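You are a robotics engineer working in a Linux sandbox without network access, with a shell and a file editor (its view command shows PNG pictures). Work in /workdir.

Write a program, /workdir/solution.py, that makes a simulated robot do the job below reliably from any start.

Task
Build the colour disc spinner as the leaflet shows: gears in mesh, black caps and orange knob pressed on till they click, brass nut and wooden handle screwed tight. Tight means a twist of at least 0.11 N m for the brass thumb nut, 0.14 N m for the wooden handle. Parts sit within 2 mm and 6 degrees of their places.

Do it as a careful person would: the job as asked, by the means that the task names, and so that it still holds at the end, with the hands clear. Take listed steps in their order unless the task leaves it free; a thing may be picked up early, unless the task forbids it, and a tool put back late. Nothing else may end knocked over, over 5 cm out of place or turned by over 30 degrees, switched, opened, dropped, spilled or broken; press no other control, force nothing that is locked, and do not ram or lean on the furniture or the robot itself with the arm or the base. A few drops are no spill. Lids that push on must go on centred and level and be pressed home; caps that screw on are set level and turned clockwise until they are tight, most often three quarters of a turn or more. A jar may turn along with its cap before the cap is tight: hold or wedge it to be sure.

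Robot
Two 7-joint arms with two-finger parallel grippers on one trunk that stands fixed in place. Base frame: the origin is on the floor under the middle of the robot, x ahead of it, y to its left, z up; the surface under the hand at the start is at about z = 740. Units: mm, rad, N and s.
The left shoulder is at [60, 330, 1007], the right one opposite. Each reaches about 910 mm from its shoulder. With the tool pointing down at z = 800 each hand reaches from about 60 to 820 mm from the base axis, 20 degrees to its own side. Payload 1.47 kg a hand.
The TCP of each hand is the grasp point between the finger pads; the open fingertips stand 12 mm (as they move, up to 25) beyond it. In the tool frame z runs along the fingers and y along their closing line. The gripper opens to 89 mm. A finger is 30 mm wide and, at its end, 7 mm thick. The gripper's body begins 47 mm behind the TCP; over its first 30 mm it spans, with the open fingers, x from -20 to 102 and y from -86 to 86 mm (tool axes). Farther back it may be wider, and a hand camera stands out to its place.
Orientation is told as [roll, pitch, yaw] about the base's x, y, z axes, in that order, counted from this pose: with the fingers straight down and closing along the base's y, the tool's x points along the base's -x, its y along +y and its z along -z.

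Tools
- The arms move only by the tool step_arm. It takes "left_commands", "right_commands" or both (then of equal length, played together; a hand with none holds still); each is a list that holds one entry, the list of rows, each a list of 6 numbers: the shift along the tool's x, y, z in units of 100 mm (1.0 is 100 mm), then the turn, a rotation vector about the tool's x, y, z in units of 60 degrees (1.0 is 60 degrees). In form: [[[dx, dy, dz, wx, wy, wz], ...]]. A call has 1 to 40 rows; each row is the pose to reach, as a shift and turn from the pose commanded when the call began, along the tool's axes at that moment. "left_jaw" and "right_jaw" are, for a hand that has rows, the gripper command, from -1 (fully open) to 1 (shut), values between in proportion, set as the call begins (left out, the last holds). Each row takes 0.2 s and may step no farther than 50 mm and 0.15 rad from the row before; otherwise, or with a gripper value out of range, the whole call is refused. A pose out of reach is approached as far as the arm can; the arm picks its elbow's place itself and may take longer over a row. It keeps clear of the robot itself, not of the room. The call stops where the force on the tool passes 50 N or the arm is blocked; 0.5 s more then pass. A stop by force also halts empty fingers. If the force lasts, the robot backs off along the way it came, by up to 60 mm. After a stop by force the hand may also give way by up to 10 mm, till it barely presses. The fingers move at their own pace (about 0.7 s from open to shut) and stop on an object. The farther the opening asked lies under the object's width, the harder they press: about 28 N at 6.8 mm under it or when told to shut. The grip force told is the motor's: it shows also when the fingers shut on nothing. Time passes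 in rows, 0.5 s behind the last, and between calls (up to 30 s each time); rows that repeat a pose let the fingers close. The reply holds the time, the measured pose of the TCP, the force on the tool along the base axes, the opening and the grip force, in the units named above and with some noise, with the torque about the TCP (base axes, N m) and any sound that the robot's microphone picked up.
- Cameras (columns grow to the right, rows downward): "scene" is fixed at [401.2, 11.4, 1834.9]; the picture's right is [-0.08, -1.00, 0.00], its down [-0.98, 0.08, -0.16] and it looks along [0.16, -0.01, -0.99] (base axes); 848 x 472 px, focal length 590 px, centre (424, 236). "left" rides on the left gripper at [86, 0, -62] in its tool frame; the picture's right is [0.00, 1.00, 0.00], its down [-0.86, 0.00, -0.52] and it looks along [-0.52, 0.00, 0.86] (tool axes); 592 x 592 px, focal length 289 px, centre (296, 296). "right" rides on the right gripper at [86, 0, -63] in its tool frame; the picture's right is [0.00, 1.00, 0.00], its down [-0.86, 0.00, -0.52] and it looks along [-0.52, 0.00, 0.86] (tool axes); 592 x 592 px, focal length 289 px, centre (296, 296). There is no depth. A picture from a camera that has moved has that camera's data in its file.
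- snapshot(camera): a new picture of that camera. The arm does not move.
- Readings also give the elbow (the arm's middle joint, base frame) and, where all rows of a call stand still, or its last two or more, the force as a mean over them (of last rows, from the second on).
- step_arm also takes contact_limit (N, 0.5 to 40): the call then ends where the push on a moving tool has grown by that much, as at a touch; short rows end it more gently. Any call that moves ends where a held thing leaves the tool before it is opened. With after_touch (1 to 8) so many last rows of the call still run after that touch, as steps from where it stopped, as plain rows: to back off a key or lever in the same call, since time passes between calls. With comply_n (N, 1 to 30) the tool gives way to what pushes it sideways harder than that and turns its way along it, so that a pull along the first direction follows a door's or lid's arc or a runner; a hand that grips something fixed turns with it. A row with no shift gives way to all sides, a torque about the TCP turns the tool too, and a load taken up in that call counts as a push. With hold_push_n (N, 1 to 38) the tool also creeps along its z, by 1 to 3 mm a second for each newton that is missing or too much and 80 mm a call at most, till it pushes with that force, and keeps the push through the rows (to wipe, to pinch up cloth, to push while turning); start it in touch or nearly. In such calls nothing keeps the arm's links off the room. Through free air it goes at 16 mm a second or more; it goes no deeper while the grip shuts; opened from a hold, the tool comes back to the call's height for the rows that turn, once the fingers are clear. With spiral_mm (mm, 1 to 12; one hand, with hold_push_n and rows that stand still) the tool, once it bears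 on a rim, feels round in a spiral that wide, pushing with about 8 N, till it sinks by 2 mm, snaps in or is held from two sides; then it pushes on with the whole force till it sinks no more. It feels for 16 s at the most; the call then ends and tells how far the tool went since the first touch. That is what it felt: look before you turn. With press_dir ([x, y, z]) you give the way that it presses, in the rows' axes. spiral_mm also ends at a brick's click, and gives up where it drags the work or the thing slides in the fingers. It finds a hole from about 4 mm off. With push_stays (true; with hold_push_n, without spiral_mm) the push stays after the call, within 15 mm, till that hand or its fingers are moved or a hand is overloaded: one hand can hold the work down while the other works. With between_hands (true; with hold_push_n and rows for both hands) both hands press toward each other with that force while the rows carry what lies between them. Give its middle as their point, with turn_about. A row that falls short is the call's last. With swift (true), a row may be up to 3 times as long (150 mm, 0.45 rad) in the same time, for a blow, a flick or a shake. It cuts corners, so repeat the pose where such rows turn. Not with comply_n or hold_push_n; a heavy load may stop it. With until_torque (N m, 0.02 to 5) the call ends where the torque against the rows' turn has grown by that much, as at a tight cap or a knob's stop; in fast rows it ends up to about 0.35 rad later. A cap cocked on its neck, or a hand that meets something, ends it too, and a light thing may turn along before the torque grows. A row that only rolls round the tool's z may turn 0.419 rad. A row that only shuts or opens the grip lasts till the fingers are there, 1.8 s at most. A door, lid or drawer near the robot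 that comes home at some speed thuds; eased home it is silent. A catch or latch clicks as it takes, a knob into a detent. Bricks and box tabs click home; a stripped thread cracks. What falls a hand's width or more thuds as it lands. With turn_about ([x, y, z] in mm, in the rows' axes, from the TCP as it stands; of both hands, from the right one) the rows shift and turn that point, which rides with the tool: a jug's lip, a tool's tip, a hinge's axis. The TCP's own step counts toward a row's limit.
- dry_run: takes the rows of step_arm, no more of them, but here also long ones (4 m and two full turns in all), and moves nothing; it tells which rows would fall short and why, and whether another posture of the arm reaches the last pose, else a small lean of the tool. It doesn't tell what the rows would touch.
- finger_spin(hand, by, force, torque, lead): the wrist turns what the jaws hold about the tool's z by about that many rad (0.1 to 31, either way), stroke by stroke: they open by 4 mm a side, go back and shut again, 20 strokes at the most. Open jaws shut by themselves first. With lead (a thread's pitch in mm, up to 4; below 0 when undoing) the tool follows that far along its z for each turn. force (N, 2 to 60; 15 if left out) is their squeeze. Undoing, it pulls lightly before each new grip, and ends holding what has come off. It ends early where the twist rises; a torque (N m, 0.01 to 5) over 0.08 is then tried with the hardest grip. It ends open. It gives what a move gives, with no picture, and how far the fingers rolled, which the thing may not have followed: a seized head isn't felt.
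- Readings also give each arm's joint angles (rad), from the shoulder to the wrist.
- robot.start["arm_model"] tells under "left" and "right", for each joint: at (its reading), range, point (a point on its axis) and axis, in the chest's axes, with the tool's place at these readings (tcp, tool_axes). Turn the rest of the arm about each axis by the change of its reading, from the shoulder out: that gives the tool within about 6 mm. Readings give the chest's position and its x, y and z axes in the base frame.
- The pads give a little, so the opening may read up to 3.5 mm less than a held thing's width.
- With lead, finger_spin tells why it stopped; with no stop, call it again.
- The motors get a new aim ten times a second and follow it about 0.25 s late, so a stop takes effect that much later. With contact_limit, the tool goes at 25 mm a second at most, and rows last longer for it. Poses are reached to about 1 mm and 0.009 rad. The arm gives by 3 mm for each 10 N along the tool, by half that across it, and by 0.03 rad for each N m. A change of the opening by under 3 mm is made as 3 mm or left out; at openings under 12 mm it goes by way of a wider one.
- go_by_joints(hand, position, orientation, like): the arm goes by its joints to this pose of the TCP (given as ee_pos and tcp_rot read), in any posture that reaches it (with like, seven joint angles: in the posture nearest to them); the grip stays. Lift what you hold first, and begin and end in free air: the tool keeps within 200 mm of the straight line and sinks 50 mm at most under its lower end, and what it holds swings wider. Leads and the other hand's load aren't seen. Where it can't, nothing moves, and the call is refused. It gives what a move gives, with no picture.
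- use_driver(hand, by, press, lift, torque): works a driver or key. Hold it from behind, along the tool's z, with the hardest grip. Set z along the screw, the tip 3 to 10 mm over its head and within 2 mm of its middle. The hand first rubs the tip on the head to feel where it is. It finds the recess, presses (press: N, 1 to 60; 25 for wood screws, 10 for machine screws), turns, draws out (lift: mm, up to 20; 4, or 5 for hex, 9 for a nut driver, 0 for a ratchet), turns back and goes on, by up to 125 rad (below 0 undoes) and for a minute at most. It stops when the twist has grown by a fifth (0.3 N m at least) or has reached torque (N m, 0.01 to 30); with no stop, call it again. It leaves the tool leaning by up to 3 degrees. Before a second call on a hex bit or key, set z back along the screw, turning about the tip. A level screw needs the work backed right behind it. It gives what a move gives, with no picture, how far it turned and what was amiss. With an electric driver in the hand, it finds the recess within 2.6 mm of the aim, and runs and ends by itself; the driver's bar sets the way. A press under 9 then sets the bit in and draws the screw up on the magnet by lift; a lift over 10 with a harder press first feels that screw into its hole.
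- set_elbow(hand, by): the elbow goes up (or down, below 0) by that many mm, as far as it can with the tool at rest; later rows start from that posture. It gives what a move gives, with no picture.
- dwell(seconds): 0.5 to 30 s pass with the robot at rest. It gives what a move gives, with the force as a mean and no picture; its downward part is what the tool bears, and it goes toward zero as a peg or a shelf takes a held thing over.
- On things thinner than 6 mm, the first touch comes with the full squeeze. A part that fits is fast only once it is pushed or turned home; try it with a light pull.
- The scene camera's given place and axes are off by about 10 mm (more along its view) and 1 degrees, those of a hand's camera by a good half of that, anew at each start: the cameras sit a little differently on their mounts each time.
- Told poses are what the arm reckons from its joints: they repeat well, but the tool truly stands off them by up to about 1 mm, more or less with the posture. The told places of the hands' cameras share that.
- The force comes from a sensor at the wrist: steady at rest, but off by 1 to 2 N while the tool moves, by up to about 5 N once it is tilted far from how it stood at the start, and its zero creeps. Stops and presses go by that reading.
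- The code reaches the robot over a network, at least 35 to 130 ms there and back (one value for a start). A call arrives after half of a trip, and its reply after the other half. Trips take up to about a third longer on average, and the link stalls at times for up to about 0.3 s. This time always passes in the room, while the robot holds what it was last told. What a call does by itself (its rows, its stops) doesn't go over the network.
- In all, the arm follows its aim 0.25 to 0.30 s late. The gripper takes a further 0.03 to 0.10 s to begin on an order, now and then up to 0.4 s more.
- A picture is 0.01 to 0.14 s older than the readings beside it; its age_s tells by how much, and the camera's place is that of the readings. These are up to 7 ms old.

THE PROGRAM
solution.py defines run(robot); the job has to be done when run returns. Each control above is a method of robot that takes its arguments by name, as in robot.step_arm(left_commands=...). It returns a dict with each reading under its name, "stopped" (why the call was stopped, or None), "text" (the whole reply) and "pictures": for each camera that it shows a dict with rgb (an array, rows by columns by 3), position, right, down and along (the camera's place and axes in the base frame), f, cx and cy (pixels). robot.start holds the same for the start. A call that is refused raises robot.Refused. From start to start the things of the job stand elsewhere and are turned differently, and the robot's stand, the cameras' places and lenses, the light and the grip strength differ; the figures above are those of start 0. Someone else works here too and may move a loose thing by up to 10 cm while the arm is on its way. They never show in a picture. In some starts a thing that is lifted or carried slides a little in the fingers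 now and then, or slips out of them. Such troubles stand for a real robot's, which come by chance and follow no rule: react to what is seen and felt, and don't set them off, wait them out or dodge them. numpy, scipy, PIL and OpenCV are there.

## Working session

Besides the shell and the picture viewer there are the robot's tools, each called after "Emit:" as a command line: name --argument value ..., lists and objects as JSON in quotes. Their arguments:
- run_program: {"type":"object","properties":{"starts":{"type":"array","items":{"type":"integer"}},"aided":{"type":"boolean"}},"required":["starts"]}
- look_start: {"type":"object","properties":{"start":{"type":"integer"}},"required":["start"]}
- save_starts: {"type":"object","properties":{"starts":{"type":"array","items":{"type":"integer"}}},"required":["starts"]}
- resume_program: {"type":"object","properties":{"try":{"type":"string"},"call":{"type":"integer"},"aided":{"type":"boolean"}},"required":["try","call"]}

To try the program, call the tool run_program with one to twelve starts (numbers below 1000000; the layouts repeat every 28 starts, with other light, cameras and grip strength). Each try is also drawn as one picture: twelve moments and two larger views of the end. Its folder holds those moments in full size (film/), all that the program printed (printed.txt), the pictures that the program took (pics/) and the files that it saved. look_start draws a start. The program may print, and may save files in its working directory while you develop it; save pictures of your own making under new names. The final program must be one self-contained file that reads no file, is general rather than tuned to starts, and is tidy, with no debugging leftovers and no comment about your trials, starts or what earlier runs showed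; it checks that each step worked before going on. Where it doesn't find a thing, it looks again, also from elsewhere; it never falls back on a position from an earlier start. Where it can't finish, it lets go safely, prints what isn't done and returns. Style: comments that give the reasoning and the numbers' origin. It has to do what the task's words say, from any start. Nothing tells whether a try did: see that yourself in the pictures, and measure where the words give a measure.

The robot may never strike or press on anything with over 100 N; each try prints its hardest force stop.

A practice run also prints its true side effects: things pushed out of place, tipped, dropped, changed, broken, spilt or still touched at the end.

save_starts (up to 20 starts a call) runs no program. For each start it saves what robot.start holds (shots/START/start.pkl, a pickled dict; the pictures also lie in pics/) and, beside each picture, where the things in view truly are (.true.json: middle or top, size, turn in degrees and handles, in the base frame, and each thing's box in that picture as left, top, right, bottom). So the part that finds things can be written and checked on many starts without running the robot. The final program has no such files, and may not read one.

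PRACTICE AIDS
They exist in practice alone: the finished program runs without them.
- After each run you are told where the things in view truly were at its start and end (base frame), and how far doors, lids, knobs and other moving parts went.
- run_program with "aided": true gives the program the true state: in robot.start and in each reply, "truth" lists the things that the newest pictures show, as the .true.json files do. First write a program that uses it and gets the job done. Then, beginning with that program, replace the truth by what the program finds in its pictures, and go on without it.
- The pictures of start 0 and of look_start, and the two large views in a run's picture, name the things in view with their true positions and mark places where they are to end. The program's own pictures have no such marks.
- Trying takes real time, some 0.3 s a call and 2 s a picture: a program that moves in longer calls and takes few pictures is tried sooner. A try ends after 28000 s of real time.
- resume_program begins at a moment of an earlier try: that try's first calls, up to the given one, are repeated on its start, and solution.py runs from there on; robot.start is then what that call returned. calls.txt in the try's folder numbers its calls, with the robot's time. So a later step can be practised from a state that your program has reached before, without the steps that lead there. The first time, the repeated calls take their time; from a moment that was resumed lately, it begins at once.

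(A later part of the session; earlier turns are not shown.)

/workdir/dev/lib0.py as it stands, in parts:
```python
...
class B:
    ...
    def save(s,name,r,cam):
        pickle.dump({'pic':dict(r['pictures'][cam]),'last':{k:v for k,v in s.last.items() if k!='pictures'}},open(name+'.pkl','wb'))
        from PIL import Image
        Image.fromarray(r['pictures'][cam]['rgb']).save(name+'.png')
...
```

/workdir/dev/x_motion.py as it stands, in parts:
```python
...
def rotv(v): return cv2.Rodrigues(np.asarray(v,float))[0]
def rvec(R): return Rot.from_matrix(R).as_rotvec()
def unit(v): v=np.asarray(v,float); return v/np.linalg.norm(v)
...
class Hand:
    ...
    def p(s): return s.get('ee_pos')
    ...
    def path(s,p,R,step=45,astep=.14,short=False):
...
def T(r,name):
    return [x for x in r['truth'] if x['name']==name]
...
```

Emit:
run_program --starts '[0,1]' --aided true

```text
start 0: the program ran to its end; ended at 131 s after 111 calls; force stops 0; side effects: none; picture: runs/004_start0/film.png
truly, at the start (base frame, mm): spinner base middle [651.0, -46.0, 793.0], turned 40.0 degrees; short white spacer middle [597.0, 342.0, 761.0], turned -60.0 degrees; short white spacer middle [568.0, 200.0, 745.0], turned 140.0 degrees; tall grey spacer middle [520.0, 277.0, 750.0], turned 112.0 degrees; yellow double gear middle [758.0, 203.0, 771.0], turned -66.0 degrees; green pinion middle [649.0, 213.0, 787.0], turned 38.0 degrees; red crank gear middle [705.0, 328.0, 767.0], turned -5.0 degrees; rainbow disc middle [720.0, -298.0, 763.0], turned -90.0 degrees; black axle cap middle [529.0, -362.0, 749.0], turned -76.0 degrees; black axle cap middle [556.0, -410.0, 749.0], turned -89.0 degrees; orange crank knob middle [734.0, -466.0, 748.0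], turned 103.0 degrees; brass thumb nut middle [646.0, -437.0, 763.0], turned 16.0 degrees; wooden handle middle [751.0, -392.0, 769.0], turned 60.0 degrees; gear parts board middle [695.0, 270.0, 748.0], turned -93.0 degrees; disc parts board middle [680.0, -338.0, 748.0], turned -90.0 degrees
truly, at the end (base frame, mm): spinner base middle [651.0, -46.0, 793.0], turned 40.0 degrees; short white spacer middle [597.0, 342.0, 761.0], turned -60.0 degrees; short white spacer middle [568.0, 200.0, 745.0], turned 140.0 degrees; tall grey spacer middle [520.0, 277.0, 750.0], turned 112.0 degrees; yellow double gear middle [758.0, 203.0, 771.0], turned -66.0 degrees; green pinion middle [649.0, 213.0, 787.0], turned 38.0 degrees; red crank gear middle [705.0, 328.0, 767.0], turned -5.0 degrees; rainbow disc middle [720.0, -298.0, 763.0], turned -90.0 degrees; black axle cap middle [529.0, -362.0, 749.0], turned -76.0 degrees; black axle cap middle [556.0, -410.0, 749.0], turned -89.0 degrees; orange crank knob middle [734.0, -466.0, 748.0], turned 103.0 degrees; brass thumb nut middle [646.0, -437.0, 763.0], turned 16.0 degrees; wooden handle middle [751.0, -392.0, 769.0], turned 60.0 degrees; blue cloth middle [661.0, -558.0, 766.0], its own corners [[783.0, -555.0, 745.0], [676.0, -595.0, 745.0], [540.0, -585.0, 764.0], [673.0, -565.0, 792.0]], 20% lying open
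]
10 9.9 [ 400.6 -199.3  900.6]
0 0.0 [ 400.6 -199.3  900.6]
conv [ 0.  -0.2 -0.2] [0. 0. 0.]
conv [ 0.1 -0.4 -0.1] [0. 0. 0.]
conv [ 0.1 -0.4 -0.1] [0. 0. 0.]
conv [0.2 0.7 0. ] [0. 0. 0.]
conv [-1.  -0.3  0.2] [0. 0. 0.]
small [ 1.2  0.1 -0.4]
small [0.  0.1 0. ]
small [0. 0. 0.]
small [ 1.  -0.4  0.2]
left 0 [582.3 -45.4 963.7] [ 0.63  0.63 -0.01  1.17 -0.    1.34 -2.52] [] 70.2 105.97513580322266
left 1 [585.2 -70.  912.1] [ 0.77  0.64 -0.1   1.33 -0.1   1.09 -2.06] [] 72.0 109.1356873512268
left 2 [625.5 -87.5 929.4] [ 0.66  1.14 -0.13  0.38  0.12  1.62 -1.48] [] 74.4 112.88491034507751
left 3 [625.5 -87.3 929.5] [ 0.66  1.14 -0.13  0.38  0.12  1.62 -1.48] ['left hand out of reach, approached as far as the arm can: row 1 (row 1: the arm is stretched; short by 12.0 mm and 0.105 rad)'] 75.3 115.56063628196716
left 4 [659.3 -60.3 926.9] [ 0.67  0.83 -0.21  1.    0.26  1.18 -0.59] [] 78.0 119.47702121734619
left 5 [656.7 -36.7 928.6] [ 0.4   1.06  0.09  0.57  0.27  1.54 -1.66] [] 80.9 123.76581120491028
left 6 [497.1 -72.9 946.9] [ 0.83  0.3   0.01  1.78 -0.38  0.9  -1.92] [] 84.0 127.96862745285034
left 7 [604.9 -32.2 899.3] [ 0.52  0.52  0.04  1.6   0.14  0.79 -2.15] [] 86.1 131.64998197555542
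left 8 [626.1 -70.3 899.5] [ 0.63  1.12 -0.01  0.5  -0.01  1.58 -1.99] ['left hand out of reach, approached as far as the arm can: row 3 (row 3: the arm is stretched; short by 9.0 mm and 0.07 rad)'] 87.6 134.56985235214233
left 9 [626.8 -69.5 899.6] [ 0.62  1.17 -0.01  0.41 -0.01  1.63 -2.01] ['left hand out of reach, approached as far as the arm can: row 1 (row 1: the arm is stretched; short by 7.0 mm and 0.07 rad)'] 88.5 136.53066182136536
left 10 [628.  250.5 928.1] [ 0.23  0.38 -0.1   1.67  0.04  1.1  -2.5 ] [] 91.2 140.2401146888733
left 11 [668.4 248.4 883.3] [ 0.28  0.57 -0.18  1.51  0.12  1.08 -1.85] [] 93.4 143.19002962112427
left 12 [654.3 302.4 884.3] [ 0.79  0.74 -0.99  1.58  0.65  1.18  2.1 ] [] 101.3 152.60318207740784
left 13 [710.  283.1 859.1] [ 0.01  1.12  0.07  0.59  0.04  1.67 -2.73] [] 111.4 163.4687101840973
88.8 88.8 [400.  202.2 900.3]
60 60.0 [400.  202.2 900.2]
40 40.0 [400.  202.2 900.3]
25 24.8 [400.  202.2 900.3]
10 9.9 [400.  202.2 900.3]
0 0.0 [400.  202.2 900.3]
conv [-1.1 -0.4  0.1] [ 1.    2.   -0.01]
conv [ 0.2 -0.5  0.1] [ 1.    2.   -0.01]
conv [0.3 0.3 0.4] [-2.15 -7.   -1.8 ]
conv [ 0.1  0.3 -0.7] [-0.  1. -0.]
conv [0.1 0.2 0.5] [0. 0. 0.]
small [ 0.   0.  -0.1]
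small [ 1.2 -1.1 -0.1]
small [-0.1  0.1  0. ]
small [0. 0. 0.]

start 1: the program ran to its end; ended at 140 s after 111 calls; force stops 0; side effects: none; picture: runs/004_start1/film.png
truly, at the start (base frame, mm): spinner base middle [570.0, 54.0, 793.0], turned -152.0 degrees; short white spacer middle [589.0, 449.0, 761.0], turned 9.0 degrees; short white spacer middle [585.0, 409.0, 761.0], turned 36.0 degrees; tall grey spacer middle [538.0, 328.0, 766.0], turned 180.0 degrees; yellow double gear middle [712.0, 250.0, 771.0], turned 65.0 degrees; green pinion middle [558.0, 248.0, 787.0], turned 149.0 degrees; red crank gear middle [718.0, 409.0, 767.0], turned 30.0 degrees; rainbow disc middle [689.0, -172.0, 763.0], turned 88.0 degrees; black axle cap middle [712.0, -290.0, 763.0], turned -45.0 degrees; black axle cap middle [620.0, -307.0, 763.0], turned -79.0 degrees; orange crank knob middle [598.0, -342.0, 764.0], turned -32.0 degrees; brass thumb nut middle [687.0, -334.0, 763.0], turned 104.0 degrees; wooden handle middle [559.0, -262.0, 769.0], turned -154.0 degrees; disc parts board middle [620.0, -249.0, 748.0], turned -89.0 degrees; gear parts board middle [630.0, 338.0, 748.0], turned -90.0 degrees
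truly, at the end (base frame, mm): spinner base middle [570.0, 54.0, 793.0], turned -152.0 degrees; short white spacer middle [589.0, 449.0, 761.0], turned 9.0 degrees; short white spacer middle [585.0, 409.0, 761.0], turned 36.0 degrees; tall grey spacer middle [538.0, 328.0, 766.0], turned 180.0 degrees; yellow double gear middle [712.0, 250.0, 771.0], turned 65.0 degrees; green pinion middle [558.0, 248.0, 787.0], turned 149.0 degrees; red crank gear middle [718.0, 409.0, 767.0], turned 30.0 degrees; rainbow disc middle [689.0, -172.0, 763.0], turned 88.0 degrees; black axle cap middle [712.0, -290.0, 763.0], turned -45.0 degrees; black axle cap middle [620.0, -307.0, 763.0], turned -79.0 degrees; orange crank knob middle [598.0, -342.0, 764.0], turned -32.0 degrees; brass thumb nut middle [687.0, -334.0, 763.0], turned 104.0 degrees; wooden handle middle [559.0, -262.0, 769.0], turned -154.0 degrees; blue cloth middle [611.0, -459.0, 766.0], its own corners [[733.0, -455.0, 745.0], [625.0, -495.0, 745.0], [490.0, -485.0, 764.0], [623.0, -465.0, 792.0]], 20% lying open; grey tray middle [635.0, -485.0, 752.0], turned 180.0 degrees; gear parts board middle [630.0, 338.0, 748.0], turned -90.0 degrees
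26  0.57 -0.17  1.5   0.1   1.08 -1.84] [] 30.2 49.09360146522522
right 12 [ 654.2 -302.   884.1] [ 0.76  0.72 -0.96  1.58  0.63  1.17  2.12] [] 38.2 58.79716181755066
right 13 [ 710.3 -283.2  859.6] [ 0.01  1.15  0.09  0.53  0.02  1.7  -2.73] [] 48.8 72.20750904083252
88.8 88.8 [ 399.6 -199.7  898.5]
60 60.0 [ 399.6 -199.7  898.5]
40 40.0 [ 399.6 -199.7  898.5]
25 24.8 [ 399.6 -199.7  898.5]
10 10.0 [ 399.6 -199.7  898.5]
0 0.0 [ 399.6 -199.7  898.5]
conv [0.  0.4 0.2] [0. 0. 0.]
conv [ 0.4 -0.7  0.1] [0. 0. 0.]
conv [-0.2  0.4  0.2] [0. 0. 0.]
conv [-0.2  0.3  0.3] [0. 0. 0.]
conv [ 0.5 -0.8 -1. ] [0. 0. 0.]
small [-0.1  0.2  0.2]
small [ 0.   0.  -0.1]
small [0. 0. 0.]
small [1.2 0.7 1.1]
left 0 [501.9  54.6 962.6] [ 1.55  0.36 -1.13  1.83  0.35  1.18 -2.83] [] 73.7 107.99800658226013
left 1 [504.9  30.7 912. ] [ 1.71  0.48 -1.19  1.97  0.38  0.91 -2.43] [] 75.5 111.62630081176758
left 2 [545.5  11.4 929.5] [ 1.4   0.68 -1.1   1.59  0.63  1.26 -1.9 ] [] 77.9 115.20566391944885
left 3 [610.9   5.4 924.3] [ 0.69  1.13 -0.86  0.53  0.84  1.9  -1.25] [] 80.3 118.68222951889038
left 4 [578.8  39.4 927.4] [ 1.43  0.73 -1.25  1.7   0.89  1.17 -1.08] [] 82.8 122.35285329818726
left 5 [575.1  63.1 927.8] [ 1.06  0.66 -0.97  1.54  0.87  1.44 -2.17] [] 85.8 126.57336783409119
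left 6 [417.1  26.8 947.9] [ 2.59  0.42 -1.85  2.29  0.17  0.77 -2.32] [] 89.0 131.3912706375122
left 7 [523.7  66.2 899.6] [ 1.47  0.3  -1.04  2.1   0.61  0.75 -2.58] [] 91.2 134.70467042922974
left 8 [558.1   7.1 899.1] [ 1.13  0.88 -0.88  1.2   0.48  1.54 -2.29] [] 93.0 137.54133367538452
left 9 [589.   53.7 889. ] [ 0.75  0.91 -0.64  1.01  0.57  1.7  -2.93] [] 95.5 141.03206944465637
left 10 [628.6 250.9 926.9] [ 0.92  0.6  -1.    1.63  0.54  1.21 -2.83] [] 97.9 144.66810178756714
left 11 [669.5 248.5 883.6] [ 0.83  0.83 -1.01  1.47  0.71  1.24 -2.18] [] 100.0 147.7826018333435
left 12 [653.8 301.7 884.4] [ 0.95  1.19 -1.52  1.54  1.18  1.53  1.88] [] 108.1 156.80543851852417
left 13 [710.3 283.5 860.3] [ 0.2   1.21 -0.67  0.51  0.68  1.78 -2.9 ] [] 118.8 168.36927890777588
88.8 88.8 [400.4 199.8 899. ]
60 60.0 [400.4 199.8 899. ]
40 40.0 [400.4 199.8 899. ]
25 24.8 [400.4 199.8 899. ]
10 10.0 [400.4 199.8 899. ]
0 0.0 [400.4 199.8 899. ]
conv [-0.6  0.5  0.4] [ 1.  2. -0.]
conv [-0.1 -0.2  0.3] [0. 0. 0.]
conv [ 0.  -0.4 -0.5] [0. 0. 0.]
conv [0.7 0.1 0.2] [ 0.42  2.   -0.91]
conv [-0.2 -0.3  0.3] [ 2.  0. -0.]
small [-0.1  0.   0. ]
small [0. 0. 0.]
small [1.  0.4 0.1]
small [0. 0. 0.]
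```

```bash
cd /workdir; ls -l --time-style=full-iso runs/004_start*/c_right_00.png runs/004_start*/printed.txt; cat > tmp/ba.py <<'E'
import sys,glob,pickle,cv2,numpy as np
sys.path.insert(0,'dev')
from x_motion import *
from scipy.optimize import least_squares
from scipy.sparse import lil_matrix
def load(run,h): return [pickle.load(open(f,'rb')) for f in sorted(glob.glob(f'{run}/c_{h}_*.pkl'))]
def told(p):
    M=np.array([p['right'],p['down'],p['along']]).T; u,_,v=np.linalg.svd(M); return np.array(p['position']),u@v
def cam(p,x):
    c,M=told(p); return c+M@x[:3], M@rotv(x[3:6])
def rays(p,x,uv,ex=None):
    c,M=cam(p,x)
    if ex is not None: c=c+ex[:3]; M=rotv(ex[3:])@M
    d=(uv-[p['cx']+x[8],p['cy']+x[9]])/(p['f']*(1+x[6])); d=d*(1+x[7]*(d**2).sum(1))[:,None]
    d=np.c_[d,np.ones(len(d))]@M.T
    return c,d/np.linalg.norm(d,axis=1)[:,None]
def matches(P):
    sift=cv2.SIFT_create(3000,contrastThreshold=.02)
    G=np.array([cv2.cvtColor(p['rgb'],cv2.COLOR_RGB2GRAY) for p in P])
    mask=((G.std(0)>18)).astype(np.uint8); mask=cv2.erode(mask,np.ones((15,15)))
    K=[sift.detectAndCompute(cv2.resize(g,None,fx=1,fy=1),mask) for g in G]
    out=[]
    for i in range(len(P)):
        for j in range(i):
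            if np.linalg.norm(P[i]['position']-P[j]['position'])<30: continue
            m=[a for a,b in cv2.BFMatcher().knnMatch(K[i][1],K[j][1],k=2) if a.distance<.75*b.distance]
            if len(m)<5: continue
            a=np.array([K[i][0][k.queryIdx].pt for k in m])+.25;b=np.array([K[j][0][k.trainIdx].pt for k in m])+.25
            out.append((i,j,a,b))
    return out
def res(x,P,M,ex=None,pts=False):
    o=[];X=[]
    for i,j,a,b in M:
        c1,d1=rays(P[i],x,a,None if ex is None else ex[i]);c2,d2=rays(P[j],x,b,None if ex is None else ex[j])
        n=np.cross(d1,d2);nn=np.linalg.norm(n,axis=1)+1e-9;w=c2-c1
        t1=np.einsum('ij,ij->i',np.cross(w,d2),n)/nn**2;t2=np.einsum('ij,ij->i',np.cross(w,d1),n)/nn**2
        o.append((n@w)/nn/np.hypot(t1,t2)*289);X.append(c1+d1*t1[:,None])
    return (np.vstack(X) if pts else np.concatenate(o))
if __name__=='__main__':
  for run in sys.argv[1:]:
    for h in('left','right'):
        P=load(run,h);M=matches(P)
        for free in ([0,1,2,3,4,5],[0,1,2,3,4,5,6],[0,1,2,3,4,5,6,7],list(range(10))):
            def full(y): x=np.zeros(10);x[free]=y;return x
            y=np.zeros(len(free));sc=np.array([1,1,1,.003,.003,.003,.003,.003,1,1])[free]
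            for s in(5,1,.4):
                y=least_squares(lambda y:res(full(y),P,M),y,loss='cauchy',f_scale=s,x_scale=sc).x
            r=res(full(y),P,M);x=full(y)
            print(run,h,len(r),(abs(r)<1).sum(),round(np.median(abs(r)),3),x[:3],np.degrees(x[3:6]),x[6:8]*100,x[8:])
E
time python3 tmp/ba.py runs/004_start0 runs/004_start1
```

```text
-rw-r--r-- 1 agent agent 537776 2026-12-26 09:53:27.330943429 +0000 runs/004_start0/c_right_00.png
-rw-r--r-- 1 agent agent   4395 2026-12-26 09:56:27.757834238 +0000 runs/004_start0/printed.txt
-rw-r--r-- 1 agent agent 436514 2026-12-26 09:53:27.222943424 +0000 runs/004_start1/c_right_00.png
-rw-r--r-- 1 agent agent   3999 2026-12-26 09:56:33.403354456 +0000 runs/004_start1/printed.txt
Still running in the background as job /tmp/bash_jobs.1000/0313b261acef (pid 1288).
```

```bash
cat /tmp/bash_jobs.1000/0313b261acef/stdout | tail -n +6; top -bn1 | head -12; kill -- -$(cat /tmp/bash_jobs.1000/0313b261acef/pid)
```

```text
top - 10:07:00 up 29 min,  0 users,  load average: 1.89, 1.58, 0.86
Tasks: 82 total, 2 running, 80 sleep, 0 d-sleep, 0 stopped, 0 zombie
%Cpu(s): 97.5 us,  0.0 sy,  0.0 ni,  2.5 id,  0.0 wa,  0.0 hi,  0.0 si,  0.0 st 
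MiB Mem :   3984.7 total,   3687.6 free,    363.8 used,    111.4 buff/cache     
MiB Swap:      0.0 total,      0.0 free,      0.0 used.   3620.9 avail Mem 

  PID USER      PR  NI    VIRT    RES    SHR S  %CPU  %MEM     TIME+ COMMAND
 1293 agent     20   0  667952 178636  57596 R 193.5   4.4  17:27.28 python3.13
    1 root      10 -10   65304  12920   9888 S   0.0   0.3   0:04.81 process_a+
    2 root      20   0       0      0      0 S   0.0   0.0   0:00.00 kthreadd
    3 root      20   0       0      0      0 S   0.0   0.0   0:00.00 pool_work+
    4 root       0 -20       0      0      0 I   0.0   0.0   0:00.00 kworker/R+
```

```bash
cd /workdir; cat > tmp/ba.py <<'E'
import os; os.environ['OPENBLAS_NUM_THREADS']='1'
import sys,glob,pickle,cv2,numpy as np,time
sys.path.insert(0,'dev')
from x_motion import *
def load(run,h): return [pickle.load(open(f,'rb')) for f in sorted(glob.glob(f'{run}/c_{h}_*.pkl'))]
def told(p):
    M=np.array([p['right'],p['down'],p['along']]).T; u,_,v=np.linalg.svd(M); return np.array(p['position']),u@v
def matches(P):
    sift=cv2.SIFT_create(1500,contrastThreshold=.02,enable_precise_upscale=True)
    G=np.array([cv2.cvtColor(p['rgb'],cv2.COLOR_RGB2GRAY) for p in P])
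    mask=((G.std(0)>18)).astype(np.uint8); mask=cv2.erode(mask,np.ones((15,15)))
    K=[sift.detectAndCompute(g,mask) for g in G]
    out=[]
    for i in range(len(P)):
        for j in range(i):
            if np.linalg.norm(P[i]['position']-P[j]['position'])<30: continue
            m=[a for a,b in cv2.BFMatcher().knnMatch(K[i][1],K[j][1],k=2) if a.distance<.75*b.distance]
            for k in m: out.append((i,j,*K[i][0][k.queryIdx].pt,*K[j][0][k.trainIdx].pt))
    return np.array(out)
def rays(C,Ms,x,idx,uv,ex):
    c=C+Ms@x[:3]+ex[:,:3]; M=Rot.from_rotvec(ex[:,3:]).as_matrix()@Ms@rotv(x[3:6])
    d=(uv+.5-296-x[8:10])/(289.2*(1+x[6])); d=d*(1+x[7]*(d**2).sum(1))[:,None]
    d=np.einsum('nij,nj->ni',M[idx],np.c_[d,np.ones(len(d))])
    return c[idx],d/np.linalg.norm(d,axis=1)[:,None]
def res(x,C,Ms,M,pts=False):
    ex=x[10:].reshape(-1,6) if len(x)>10 else np.zeros((len(C),6))
    c1,d1=rays(C,Ms,x,M[:,0].astype(int),M[:,2:4],ex);c2,d2=rays(C,Ms,x,M[:,1].astype(int),M[:,4:6],ex)
    n=np.cross(d1,d2);nn=np.linalg.norm(n,axis=1)+1e-9;w=c2-c1
    t1=(np.cross(w,d2)*n).sum(1)/nn**2;t2=(np.cross(w,d1)*n).sum(1)/nn**2
    return c1+d1*t1[:,None] if pts else (n*w).sum(1)/nn/np.hypot(t1,t2)*289
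def gn(f,x,sig,scales,it=4):
    for s in scales:
        for _ in range(it):
            r=f(x);fr=np.nonzero(sig)[0]
            J=np.array([(f(x+np.eye(len(x))[k]*sig[k]*1e-3)-r)*1e3 for k in fr]).T
            w=1/(1+(r/s)**2)**2/s**2*.2
            H=J.T@(J*w[:,None])+np.eye(len(fr))
            x=x.copy();x[fr]-=sig[fr]*np.linalg.solve(H,J.T@(w*r)+x[fr]/sig[fr])
    sd=np.zeros(len(x));sd[fr]=sig[fr]*np.sqrt(np.diag(np.linalg.inv(H)))
    return x,sd
if __name__=='__main__':
  for run in sys.argv[1:]:
    for h in('left','right'):
        P=load(run,h);t=time.time();M=matches(P);print(len(M),time.time()-t)
        C=np.array([told(p)[0] for p in P]);Ms=np.array([told(p)[1] for p in P])
        f=lambda x:res(x,C,Ms,M)
        x=np.zeros(10);x,_=gn(f,x,np.r_[10,10,10,.02,.02,.02,.02,0,0,0],(10,5,2,1))
        M=M[abs(f(x))<2.5]
        x=np.r_[x,np.zeros(6*len(P))];x0=x
        for sg in ([0,0,0,0],[.02,0,0,0],[.02,.02,0,0],[.02,.02,3,3]):
            x=x0.copy();x[6]*=sg[0]>0
            x,sd=gn(f,x,np.r_[10,10,10,.02,.02,.02,sg,np.tile([.4,.4,.4,.001,.001,.001],len(P))],(1,.4),3)
            r=f(x)
            print(run[-6:],h,len(r),round(np.median(abs(r)),3),x[:3],np.degrees(x[3:6]),x[6:8]*100,x[8:10],'sd',sd[:3],np.degrees(sd[3:6]),sd[6:8]*100,'ex',x[10:].reshape(-1,6).std(0)*[1,1,1,1e3,1e3,1e3],flush=True)
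E
time timeout 400 python3 tmp/ba.py runs/004_start0 runs/004_start1
```

```text
4548 0.980881929397583
start0 left 2372 0.153 [  5.45   3.93 -14.17] [ 0.32  0.19 -0.04] [0. 0.] [0. 0.] sd [0.5  0.65 1.34] [0.07 0.08 0.08] [0. 0.] ex [0.06 0.05 0.06 0.13 0.15 0.11]
start0 left 2372 0.153 [  5.44   3.91 -14.29] [ 0.31  0.19 -0.04] [0.06 0.  ] [0. 0.] sd [0.5  0.65 1.58] [0.09 0.08 0.08] [0.33 0.  ] ex [0.06 0.05 0.06 0.12 0.15 0.11]
start0 left 2372 0.153 [  5.45   3.91 -14.38] [ 0.31  0.19 -0.04] [ 0.07 -0.04] [0. 0.] sd [0.51 0.65 1.84] [0.09 0.08 0.08] [0.37 0.41] ex [0.05 0.05 0.06 0.12 0.15 0.11]
start0 left 2372 0.152 [  5.45   3.93 -14.36] [ 0.3   0.18 -0.04] [ 0.08 -0.05] [-0.03  0.09] sd [0.57 0.69 1.85] [0.15 0.12 0.09] [0.41 0.41] ex [0.05 0.05 0.06 0.12 0.15 0.11]
4948 1.0075836181640625
start0 right 2563 0.165 [ 2.33 -7.48  1.85] [-0.12 -0.15 -0.42] [0. 0.] [0. 0.] sd [0.5  0.58 1.04] [0.06 0.07 0.08] [0. 0.] ex [0.06 0.07 0.17 0.21 0.37 0.15]
start0 right 2563 0.163 [ 2.47 -7.58  1.33] [-0.15 -0.17 -0.42] [0.25 0.  ] [0. 0.] sd [0.53 0.59 1.28] [0.08 0.08 0.09] [0.33 0.  ] ex [0.06 0.07 0.17 0.2  0.37 0.14]
start0 right 2563 0.163 [ 2.48 -7.6   1.18] [-0.16 -0.17 -0.41] [ 0.27 -0.05] [0. 0.] sd [0.54 0.59 1.38] [0.08 0.08 0.09] [0.33 0.19] ex [0.06 0.07 0.17 0.2  0.37 0.14]
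start0 right 2563 0.162 [ 2.37 -7.65  1.07] [-0.17 -0.19 -0.4 ] [ 0.3  -0.05] [-0.24  0.03] sd [0.65 0.66 1.45] [0.12 0.11 0.1 ] [0.34 0.2 ] ex [0.06 0.07 0.17 0.2  0.37 0.14]
3263 0.8924498558044434
start1 left 1766 0.164 [-2.87 -3.13 -1.38] [ 0.23  0.01 -0.12] [0. 0.] [0. 0.] sd [0.47 0.55 0.92] [0.06 0.07 0.08] [0. 0.] ex [0.05 0.06 0.08 0.17 0.15 0.09]
start1 left 1766 0.164 [-2.96 -3.28 -1.87] [ 0.19  0.02 -0.13] [0.24 0.  ] [0. 0.] sd [0.48 0.57 1.22] [0.08 0.07 0.08] [0.35 0.  ] ex [0.05 0.06 0.08 0.17 0.15 0.09]
start1 left 1766 0.164 [-2.96 -3.33 -2.17] [ 0.18  0.01 -0.12] [ 0.29 -0.11] [0. 0.] sd [0.48 0.58 1.38] [0.09 0.07 0.08] [0.36 0.24] ex [0.05 0.06 0.08 0.17 0.15 0.1 ]
start1 left 1766 0.162 [-3.04 -3.28 -2.09] [ 0.18 -0.01 -0.11] [ 0.28 -0.11] [-0.22  0.05] sd [0.58 0.63 1.42] [0.12 0.1  0.09] [0.37 0.25] ex [0.05 0.05 0.08 0.17 0.15 0.09]
2535 0.7930686473846436
start1 right 1259 0.179 [ -2.39  -1.84 -13.8 ] [ 0.   -0.7  -0.28] [-0.  0.] [0. 0.] sd [0.53 0.68 1.45] [0.08 0.09 0.08] [0. 0.] ex [0.06 0.05 0.06 0.1  0.19 0.1 ]
start1 right 1259 0.179 [ -2.38  -1.85 -13.83] [-0.   -0.7  -0.28] [0.01 0.  ] [0. 0.] sd [0.54 0.69 1.59] [0.1  0.09 0.08] [0.4 0. ] ex [0.05 0.05 0.06 0.1  0.19 0.1 ]
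start1 right 1259 0.181 [ -2.29  -1.93 -11.58] [-0.02 -0.72 -0.25] [-0.41  0.75] [0. 0.] sd [0.52 0.72 1.97] [0.1  0.08 0.08] [0.41 0.45] ex [0.06 0.05 0.05 0.1  0.17 0.11]
start1 right 1259 0.181 [ -2.19  -1.9  -11.42] [ 0.02 -0.69 -0.27] [-0.49  0.79] [ 0.27 -0.24] sd [0.58 0.75 2.04] [0.17 0.14 0.09] [0.46 0.46] ex [0.06 0.06 0.06 0.1  0.17 0.11]
real	0m10.592s
user	0m11.559s
sys	0m0.616s
```

```bash
cd /workdir; python3 - <<'E'
from PIL import Image
import numpy as np
W=Image.new('RGB',(1776,1200))
for j,(r,h) in enumerate([('004_start0','right'),('004_start1','left')]):
  for i,g in enumerate(('88','25')):
    im=Image.open(f'runs/{r}/f_{h}_{g}.png').rotate(180).crop((0,0,592,300))
    a=(np.array(im)/255.)**.6*255
    W.paste(Image.fromarray(a.astype('uint8')).resize((1184,600),Image.BICUBIC).crop((0,0,1184,600) if i==0 else (296,0,888,600)),(i*1184,j*600))
W.save('tmp/s.png')
E
```

```text
(no output)
```

View /workdir/tmp/s.png

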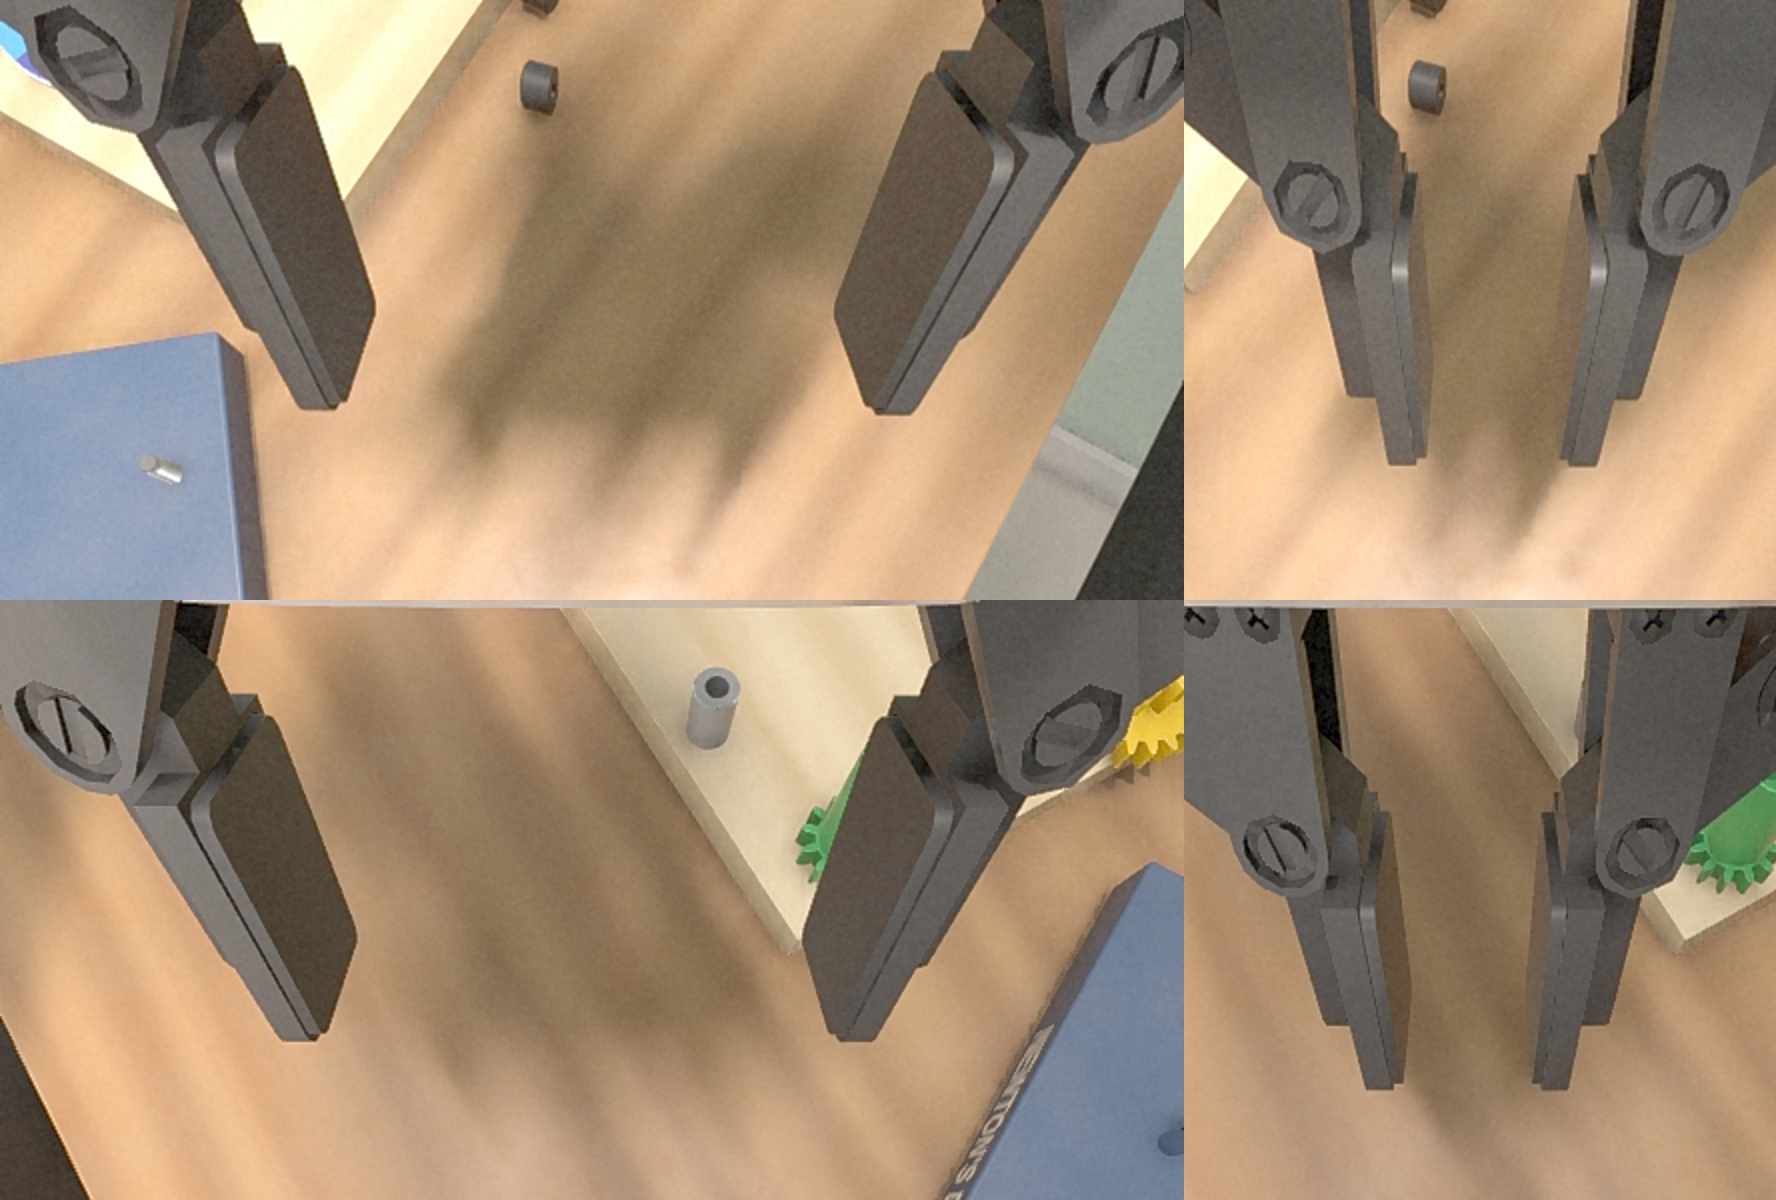

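```bash
cd /workdir; cat > tmp/fing.py <<'E'
import sys; sys.path.insert(0,'tmp')
from ba import *
from scipy.ndimage import map_coordinates
CAL={('004_start0','left'):[5.45,3.93,-14.17,.32,.19,-.04],('004_start0','right'):[2.33,-7.48,1.85,-.12,-.15,-.42],('004_start1','left'):[-2.87,-3.13,-1.38,.23,.01,-.12],('004_start1','right'):[-2.39,-1.84,-13.8,0,-.7,-.28]}
CAL={k:np.r_[v[:3],np.radians(v[3:])] for k,v in CAL.items()}
def mount(p):
    c,M=told(p); return p['R'].T@(c-p['p']), p['R'].T@M
if __name__=='__main__':
  for (run,h),x in CAL.items():
    P=load('runs/'+run,h)
    m=np.array([mount(p)[0] for p in P]); r=np.array([rvec(mount(p)[1]) for p in P])
    print(run,h,m.mean(0),m.std(0),np.degrees(r.mean(0)),np.degrees(r.std(0)))
    s=pickle.load(open(f'shots/{run[-1]}/start.pkl','rb')); print(s['pictures'][h]['position'],s[h+'_ee_pos'])
    print(m[:6].ravel())
E
timeout 100 python3 tmp/fing.py
```

```text
004_start0 left [ 85.36  -0.59 -61.85] [0.39 0.38 0.26] [-24.39 -24.48  87.51] [0.06 0.03 0.03]
[ 363.3  114.8 1095.2] [448.3, 114.8, 1033.2]
[ 84.97  -0.19 -61.6   85.01  -0.6  -61.58  85.58  -0.99 -61.93  85.67  -1.21 -61.93  86.28  -0.34 -61.8   85.46  -0.81 -61.87]
004_start0 right [ 86.15   0.01 -63.41] [0.25 0.2  0.36] [-24.48 -24.46  87.48] [0.05 0.07 0.04]
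[ 329.7 -203.6 1149.5] [415.5, -203.5, 1086.1]
[ 85.93   0.   -63.53  85.97   0.14 -63.63  86.25   0.28 -63.43  86.47   0.   -63.87  86.44  -0.34 -63.45  86.41   0.22 -63.46]
004_start1 left [ 86.37   0.82 -62.52] [0.57 0.36 0.14] [-24.44 -24.36  87.62] [0.07 0.06 0.03]
[ 324.4  213.2 1155.4] [411.4, 212.6, 1093.2]
[ 87.02   0.62 -62.42  86.84   0.83 -62.78  86.1    1.17 -62.47  85.64   0.71 -62.46  85.06   0.52 -62.6   85.98   1.02 -62.7 ]
004_start1 right [ 85.74  -0.07 -62.47] [0.19 0.23 0.58] [-24.35 -24.34  87.6 ] [0.06 0.08 0.06]
[ 389.  -131.9 1118.5] [474.6, -132.0, 1055.8]
[ 85.7   -0.5  -63.3   85.46  -0.03 -62.74  85.83  -0.2  -62.64  85.98  -0.44 -62.02  85.75  -0.23 -62.57  85.68  -0.03 -62.25]
```

```bash
cd /workdir; cat > tmp/ba2.py <<'E'
import sys; sys.path.insert(0,'tmp')
from fing import *
for (run,h),x0 in CAL.items():
    P=load('runs/'+run,h);M=matches(P)
    m=np.mean([mount(p)[0] for p in P],0); r=Rot.from_matrix([mount(p)[1] for p in P]).mean().as_matrix()
    for mode in ('told','tcp','tcp_pos','tcp_rot'):
        C=np.array([told(p)[0] if mode in('told','tcp_rot') else p['p']+p['R']@m for p in P]);Ms=np.array([told(p)[1] if mode in('told','tcp_pos') else p['R']@r for p in P])
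        f=lambda x:res(x,C,Ms,M)
        x=np.r_[x0,0,0,0,0]
        if mode=='told': M=M[abs(f(x))<1.5]
        x,sd=gn(f,x,np.r_[10,10,10,.02,.02,.02,0,0,0,0],(1,.5))
        print(run,h,mode,np.round(np.median(abs(f(x))),3),x[:3],np.degrees(x[3:6]))
E
timeout 200 python3 tmp/ba2.py
```

```text
004_start0 left told 0.162 [  5.29   3.98 -14.09] [ 0.34  0.2  -0.07]
004_start0 left tcp 0.202 [  6.26   4.1  -16.09] [ 0.39  0.18 -0.02]
004_start0 left tcp_pos 0.175 [  5.95   3.88 -15.36] [ 0.32  0.18 -0.04]
004_start0 left tcp_rot 0.202 [  5.59   4.15 -14.88] [ 0.4   0.21 -0.04]
004_start0 right told 0.231 [ 2.33 -8.14  2.96] [-0.15 -0.13 -0.4 ]
004_start0 right tcp 0.25 [ 2.23 -7.6   4.13] [-0.05 -0.18 -0.5 ]
004_start0 right tcp_pos 0.207 [ 2.3  -7.99  3.26] [-0.12 -0.14 -0.47]
004_start0 right tcp_rot 0.258 [ 2.27 -7.64  3.4 ] [-0.08 -0.18 -0.43]
004_start1 left told 0.198 [-2.98 -2.68 -1.25] [ 0.29  0.06 -0.12]
004_start1 left tcp 0.202 [-3.11 -2.18 -2.57] [ 0.23 -0.13 -0.2 ]
004_start1 left tcp_pos 0.18 [-3.1  -2.38 -1.73] [ 0.27 -0.03 -0.15]
004_start1 left tcp_rot 0.206 [-2.98 -2.55 -2.07] [ 0.25 -0.04 -0.18]
004_start1 right told 0.204 [ -2.45  -1.47 -13.78] [ 0.03 -0.71 -0.26]
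004_start1 right tcp 0.29 [ -2.44  -0.76 -15.63] [ 0.03 -0.76 -0.29]
004_start1 right tcp_pos 0.298 [ -2.4   -1.85 -13.7 ] [-0.07 -0.7  -0.25]
004_start1 right tcp_rot 0.271 [ -2.4   -0.66 -15.43] [ 0.08 -0.75 -0.3 ]
```

```bash
cd /workdir; cat > tmp/fing2.py <<'E'
import sys; sys.path.insert(0,'tmp')
from fing import *
np.set_printoptions(precision=2,suppress=True,linewidth=200)
M0=np.array([[0,1,0],[-np.cos(np.radians(31.25)),0,-np.sin(np.radians(31.25))],[-np.sin(np.radians(31.25)),0,np.cos(np.radians(31.25))]]).T
C0=np.array([86,0,-62.5])
def proj(X,m):
    d=(X-C0-m[:3])@(M0@rotv(m[3:6])); return d[:,:2]/d[:,2:]*289.2+295.5
def lines(g,gap,tip):
    # returns points, tangent, outward(3d)
    P=[];Tn=[];O=[];I=[]
    for s in(1,-1):
        y=gap/2+g[0]
        for k,(a,b,o,n) in enumerate([([g[1],y,tip-42],[g[1],y,tip-8],[-1,-1,0],20),([-7,y,tip+g[2]],[7,y,tip+g[2]],[0,-1,1],12),([g[3],y+g[4],tip-12],[g[3],y+g[4],tip-6],[1,1,0],5),([g[3],y+g[4],tip-42],[g[3],y+g[4],tip-28],[1,1,0],15),([14,y+3,tip+g[5]],[14,y+5.3,tip+g[5]],[1,0,1],5)]):
            if gap<50 and k in(2,3): continue
            a=np.array(a)*[1,s,1];b=np.array(b)*[1,s,1]
            for t in np.linspace(0,1,n): P.append(a+(b-a)*t);Tn.append(unit(b-a));O.append(np.array(o)*[1,s,1]);I.append(k)
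    return np.array(P),np.array(Tn),np.array(O,float),np.array(I)
def measure(G,P,Tn,O,m,reach):
    u=proj(P,m);t=proj(P+Tn*.1,m)-u;t/=np.linalg.norm(t,axis=1)[:,None];n=t[:,::-1]*[1,-1]
    n*=np.sign(((proj(P+O*.1,m)-u)*n).sum(1))[:,None]
    s=np.arange(-reach,reach+.01,.25);q=u[:,None]+n[:,None]*s[None,:,None]
    v=map_coordinates(G,[q[...,1],q[...,0]],order=3,mode='nearest');d=v[:,4:]-v[:,:-4];k=d.argmax(1)
    return u+n*s[2:-2][k][:,None],n,d.max(1)
D=[]
for i,((run,h),x) in enumerate(CAL.items()):
    P=load('runs/'+run,h)
    c=np.mean([mount(p)[0] for p in P],0); r=Rot.from_matrix([mount(p)[1] for p in P]).mean().as_matrix()
    m=np.r_[c+r@x[:3]-C0,rvec(M0.T@r@rotv(x[3:6]))];print(m[:3],np.degrees(m[3:]))
    D.append((m,[pickle.load(open(f'runs/{run}/f_{h}_{g}.pkl','rb')) for g in('88','60','40','25','10')]))
x0=np.r_[0,-15,0,15,7,-1.5,[12,19.5,22.5,24,24.5],np.concatenate([d[0] for d in D]),np.zeros(4)]
sig=np.r_[1,3,1e-3,3,2,3,[3]*5,np.tile([1.,.5,1.,.001,.001,.001],4),[.3]*4]
x=x0.copy()
for reach in(10,6,3,2,2):
    obs=[]
    for i,(m,ps) in enumerate(D):
        for j,p in enumerate(ps):
            G=cv2.GaussianBlur(cv2.cvtColor(p['rgb'],cv2.COLOR_RGB2GRAY).astype('f4'),(0,0),.7)
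            obs.append((i,j,p['gap'],*measure(G,*lines(x,p['gap'],x[6+j])[:3],x[11+6*i:17+6*i],reach)))
    def f(d):
        y=x0+d
        return np.concatenate([((proj(lines(y,gap,y[6+j])[0],y[11+6*i:17+6*i])-u)*n).sum(1)+y[35+i] for i,j,gap,u,n,s in obs])
    d,sd=gn(f,x-x0,sig,(reach/3,),2);x=x0+d
    print(np.median(abs(f(d))),x[:11],x[35:])
for i in range(4): print(d[11+6*i:14+6*i],np.degrees(d[14+6*i:17+6*i]))
r=f(d);k=0
ims=[]
for i,j,gap,u,n,s in obs:
    P,_,_,I=lines(x,gap,x[6+j]);rr=r[k:k+len(P)];k+=len(P)
    if i<2: print(i,gap,np.array([np.median(rr[(I==a)&(P[:,1]*sg>0)]) for sg in(1,-1) for a in set(I)]))
    if j==0:
        im=cv2.resize(D[i][1][j]['rgb'][:,:,::-1],None,fx=3,fy=3,interpolation=cv2.INTER_CUBIC)
        for q in proj(P,x[11+6*i:17+6*i]): cv2.circle(im,tuple(np.round((q+.5)*3).astype(int)),1,(0,255,0),-1)
        ims.append(im[1080:1700,150:1650])
cv2.imwrite('tmp/s.png',np.vstack(ims[:2]))
pickle.dump(x,open('tmp/fingfit.pkl','wb'))
E
timeout 300 python3 tmp/fing2.py
```

```text
[  3.34   4.87 -13.5 ] [ 0.39  0.15 -0.11]
[5.59 2.33 4.55] [-0.1  -0.12 -0.49]
[ 3.76 -2.05  0.42] [ 0.35  0.05 -0.07]
[  8.44  -2.46 -10.84] [ 0.18 -0.69 -0.27]
0.4910412233494268 [  0.27 -15.29   0.    16.15   6.73   0.26  11.52  20.5   23.59  24.46  24.44] [ 0.03 -0.05  0.01  0.02]
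0.3091093710547499 [  0.18 -15.17  -0.    16.14   6.8    0.42  11.4   20.38  23.5   24.39  24.33] [ 0.04 -0.08  0.01  0.02]
0.24709026604296028 [  0.11 -14.98  -0.    15.99   6.86   0.57  11.29  20.26  23.38  24.3   24.21] [ 0.06 -0.08 -0.01  0.01]
0.20700479964716784 [  0.08 -14.89  -0.    16.44   6.56   0.66  11.25  20.22  23.33  24.23  24.17] [ 0.07 -0.07 -0.02  0.02]
0.2102723319237274 [  0.08 -14.9   -0.    16.61   6.4    0.66  11.24  20.21  23.31  24.21  24.16] [ 0.05 -0.07  0.    0.02]
[-0.1  0.7 -0.3] [ 0.    0.02 -0.  ]
[0.27 0.01 1.05] [0.01 0.   0.01]
[-0.24 -0.53 -0.33] [-0.   -0.02  0.  ]
[-0.21 -0.12 -0.49] [-0.    0.    0.02]
0 88.8 [ 0.1  -0.14  0.62 -1.68  0.07  0.07 -0.14  1.46 -0.31 -0.16]
0 60.0 [-0.16 -0.16  0.3  -1.76  0.06 -0.19  0.08  0.89 -1.64  0.08]
0 40.0 [-0.16 -0.18  0.04 -0.19  0.07  0.05]
0 24.8 [0.33 0.32 0.05 0.06 0.31 0.05]
0 9.9 [-0.18  0.19 -0.18  0.05  0.31  0.07]
1 88.8 [ 0.32  0.19  0.06  1.26 -0.05  0.16  0.15 -0.13  1.35 -0.05]
1 60.0 [-0.05 -0.06 -0.04  1.13 -0.05 -0.21 -0.09 -0.22  1.23  0.44]
1 40.0 [-0.05 -0.06 -0.08 -0.33 -0.09  0.17]
1 24.8 [-0.04  0.07 -0.08  0.17  0.41 -0.08]
1 9.9 [-0.17  1.21 -0.05  0.05 -0.08 -0.05]
```

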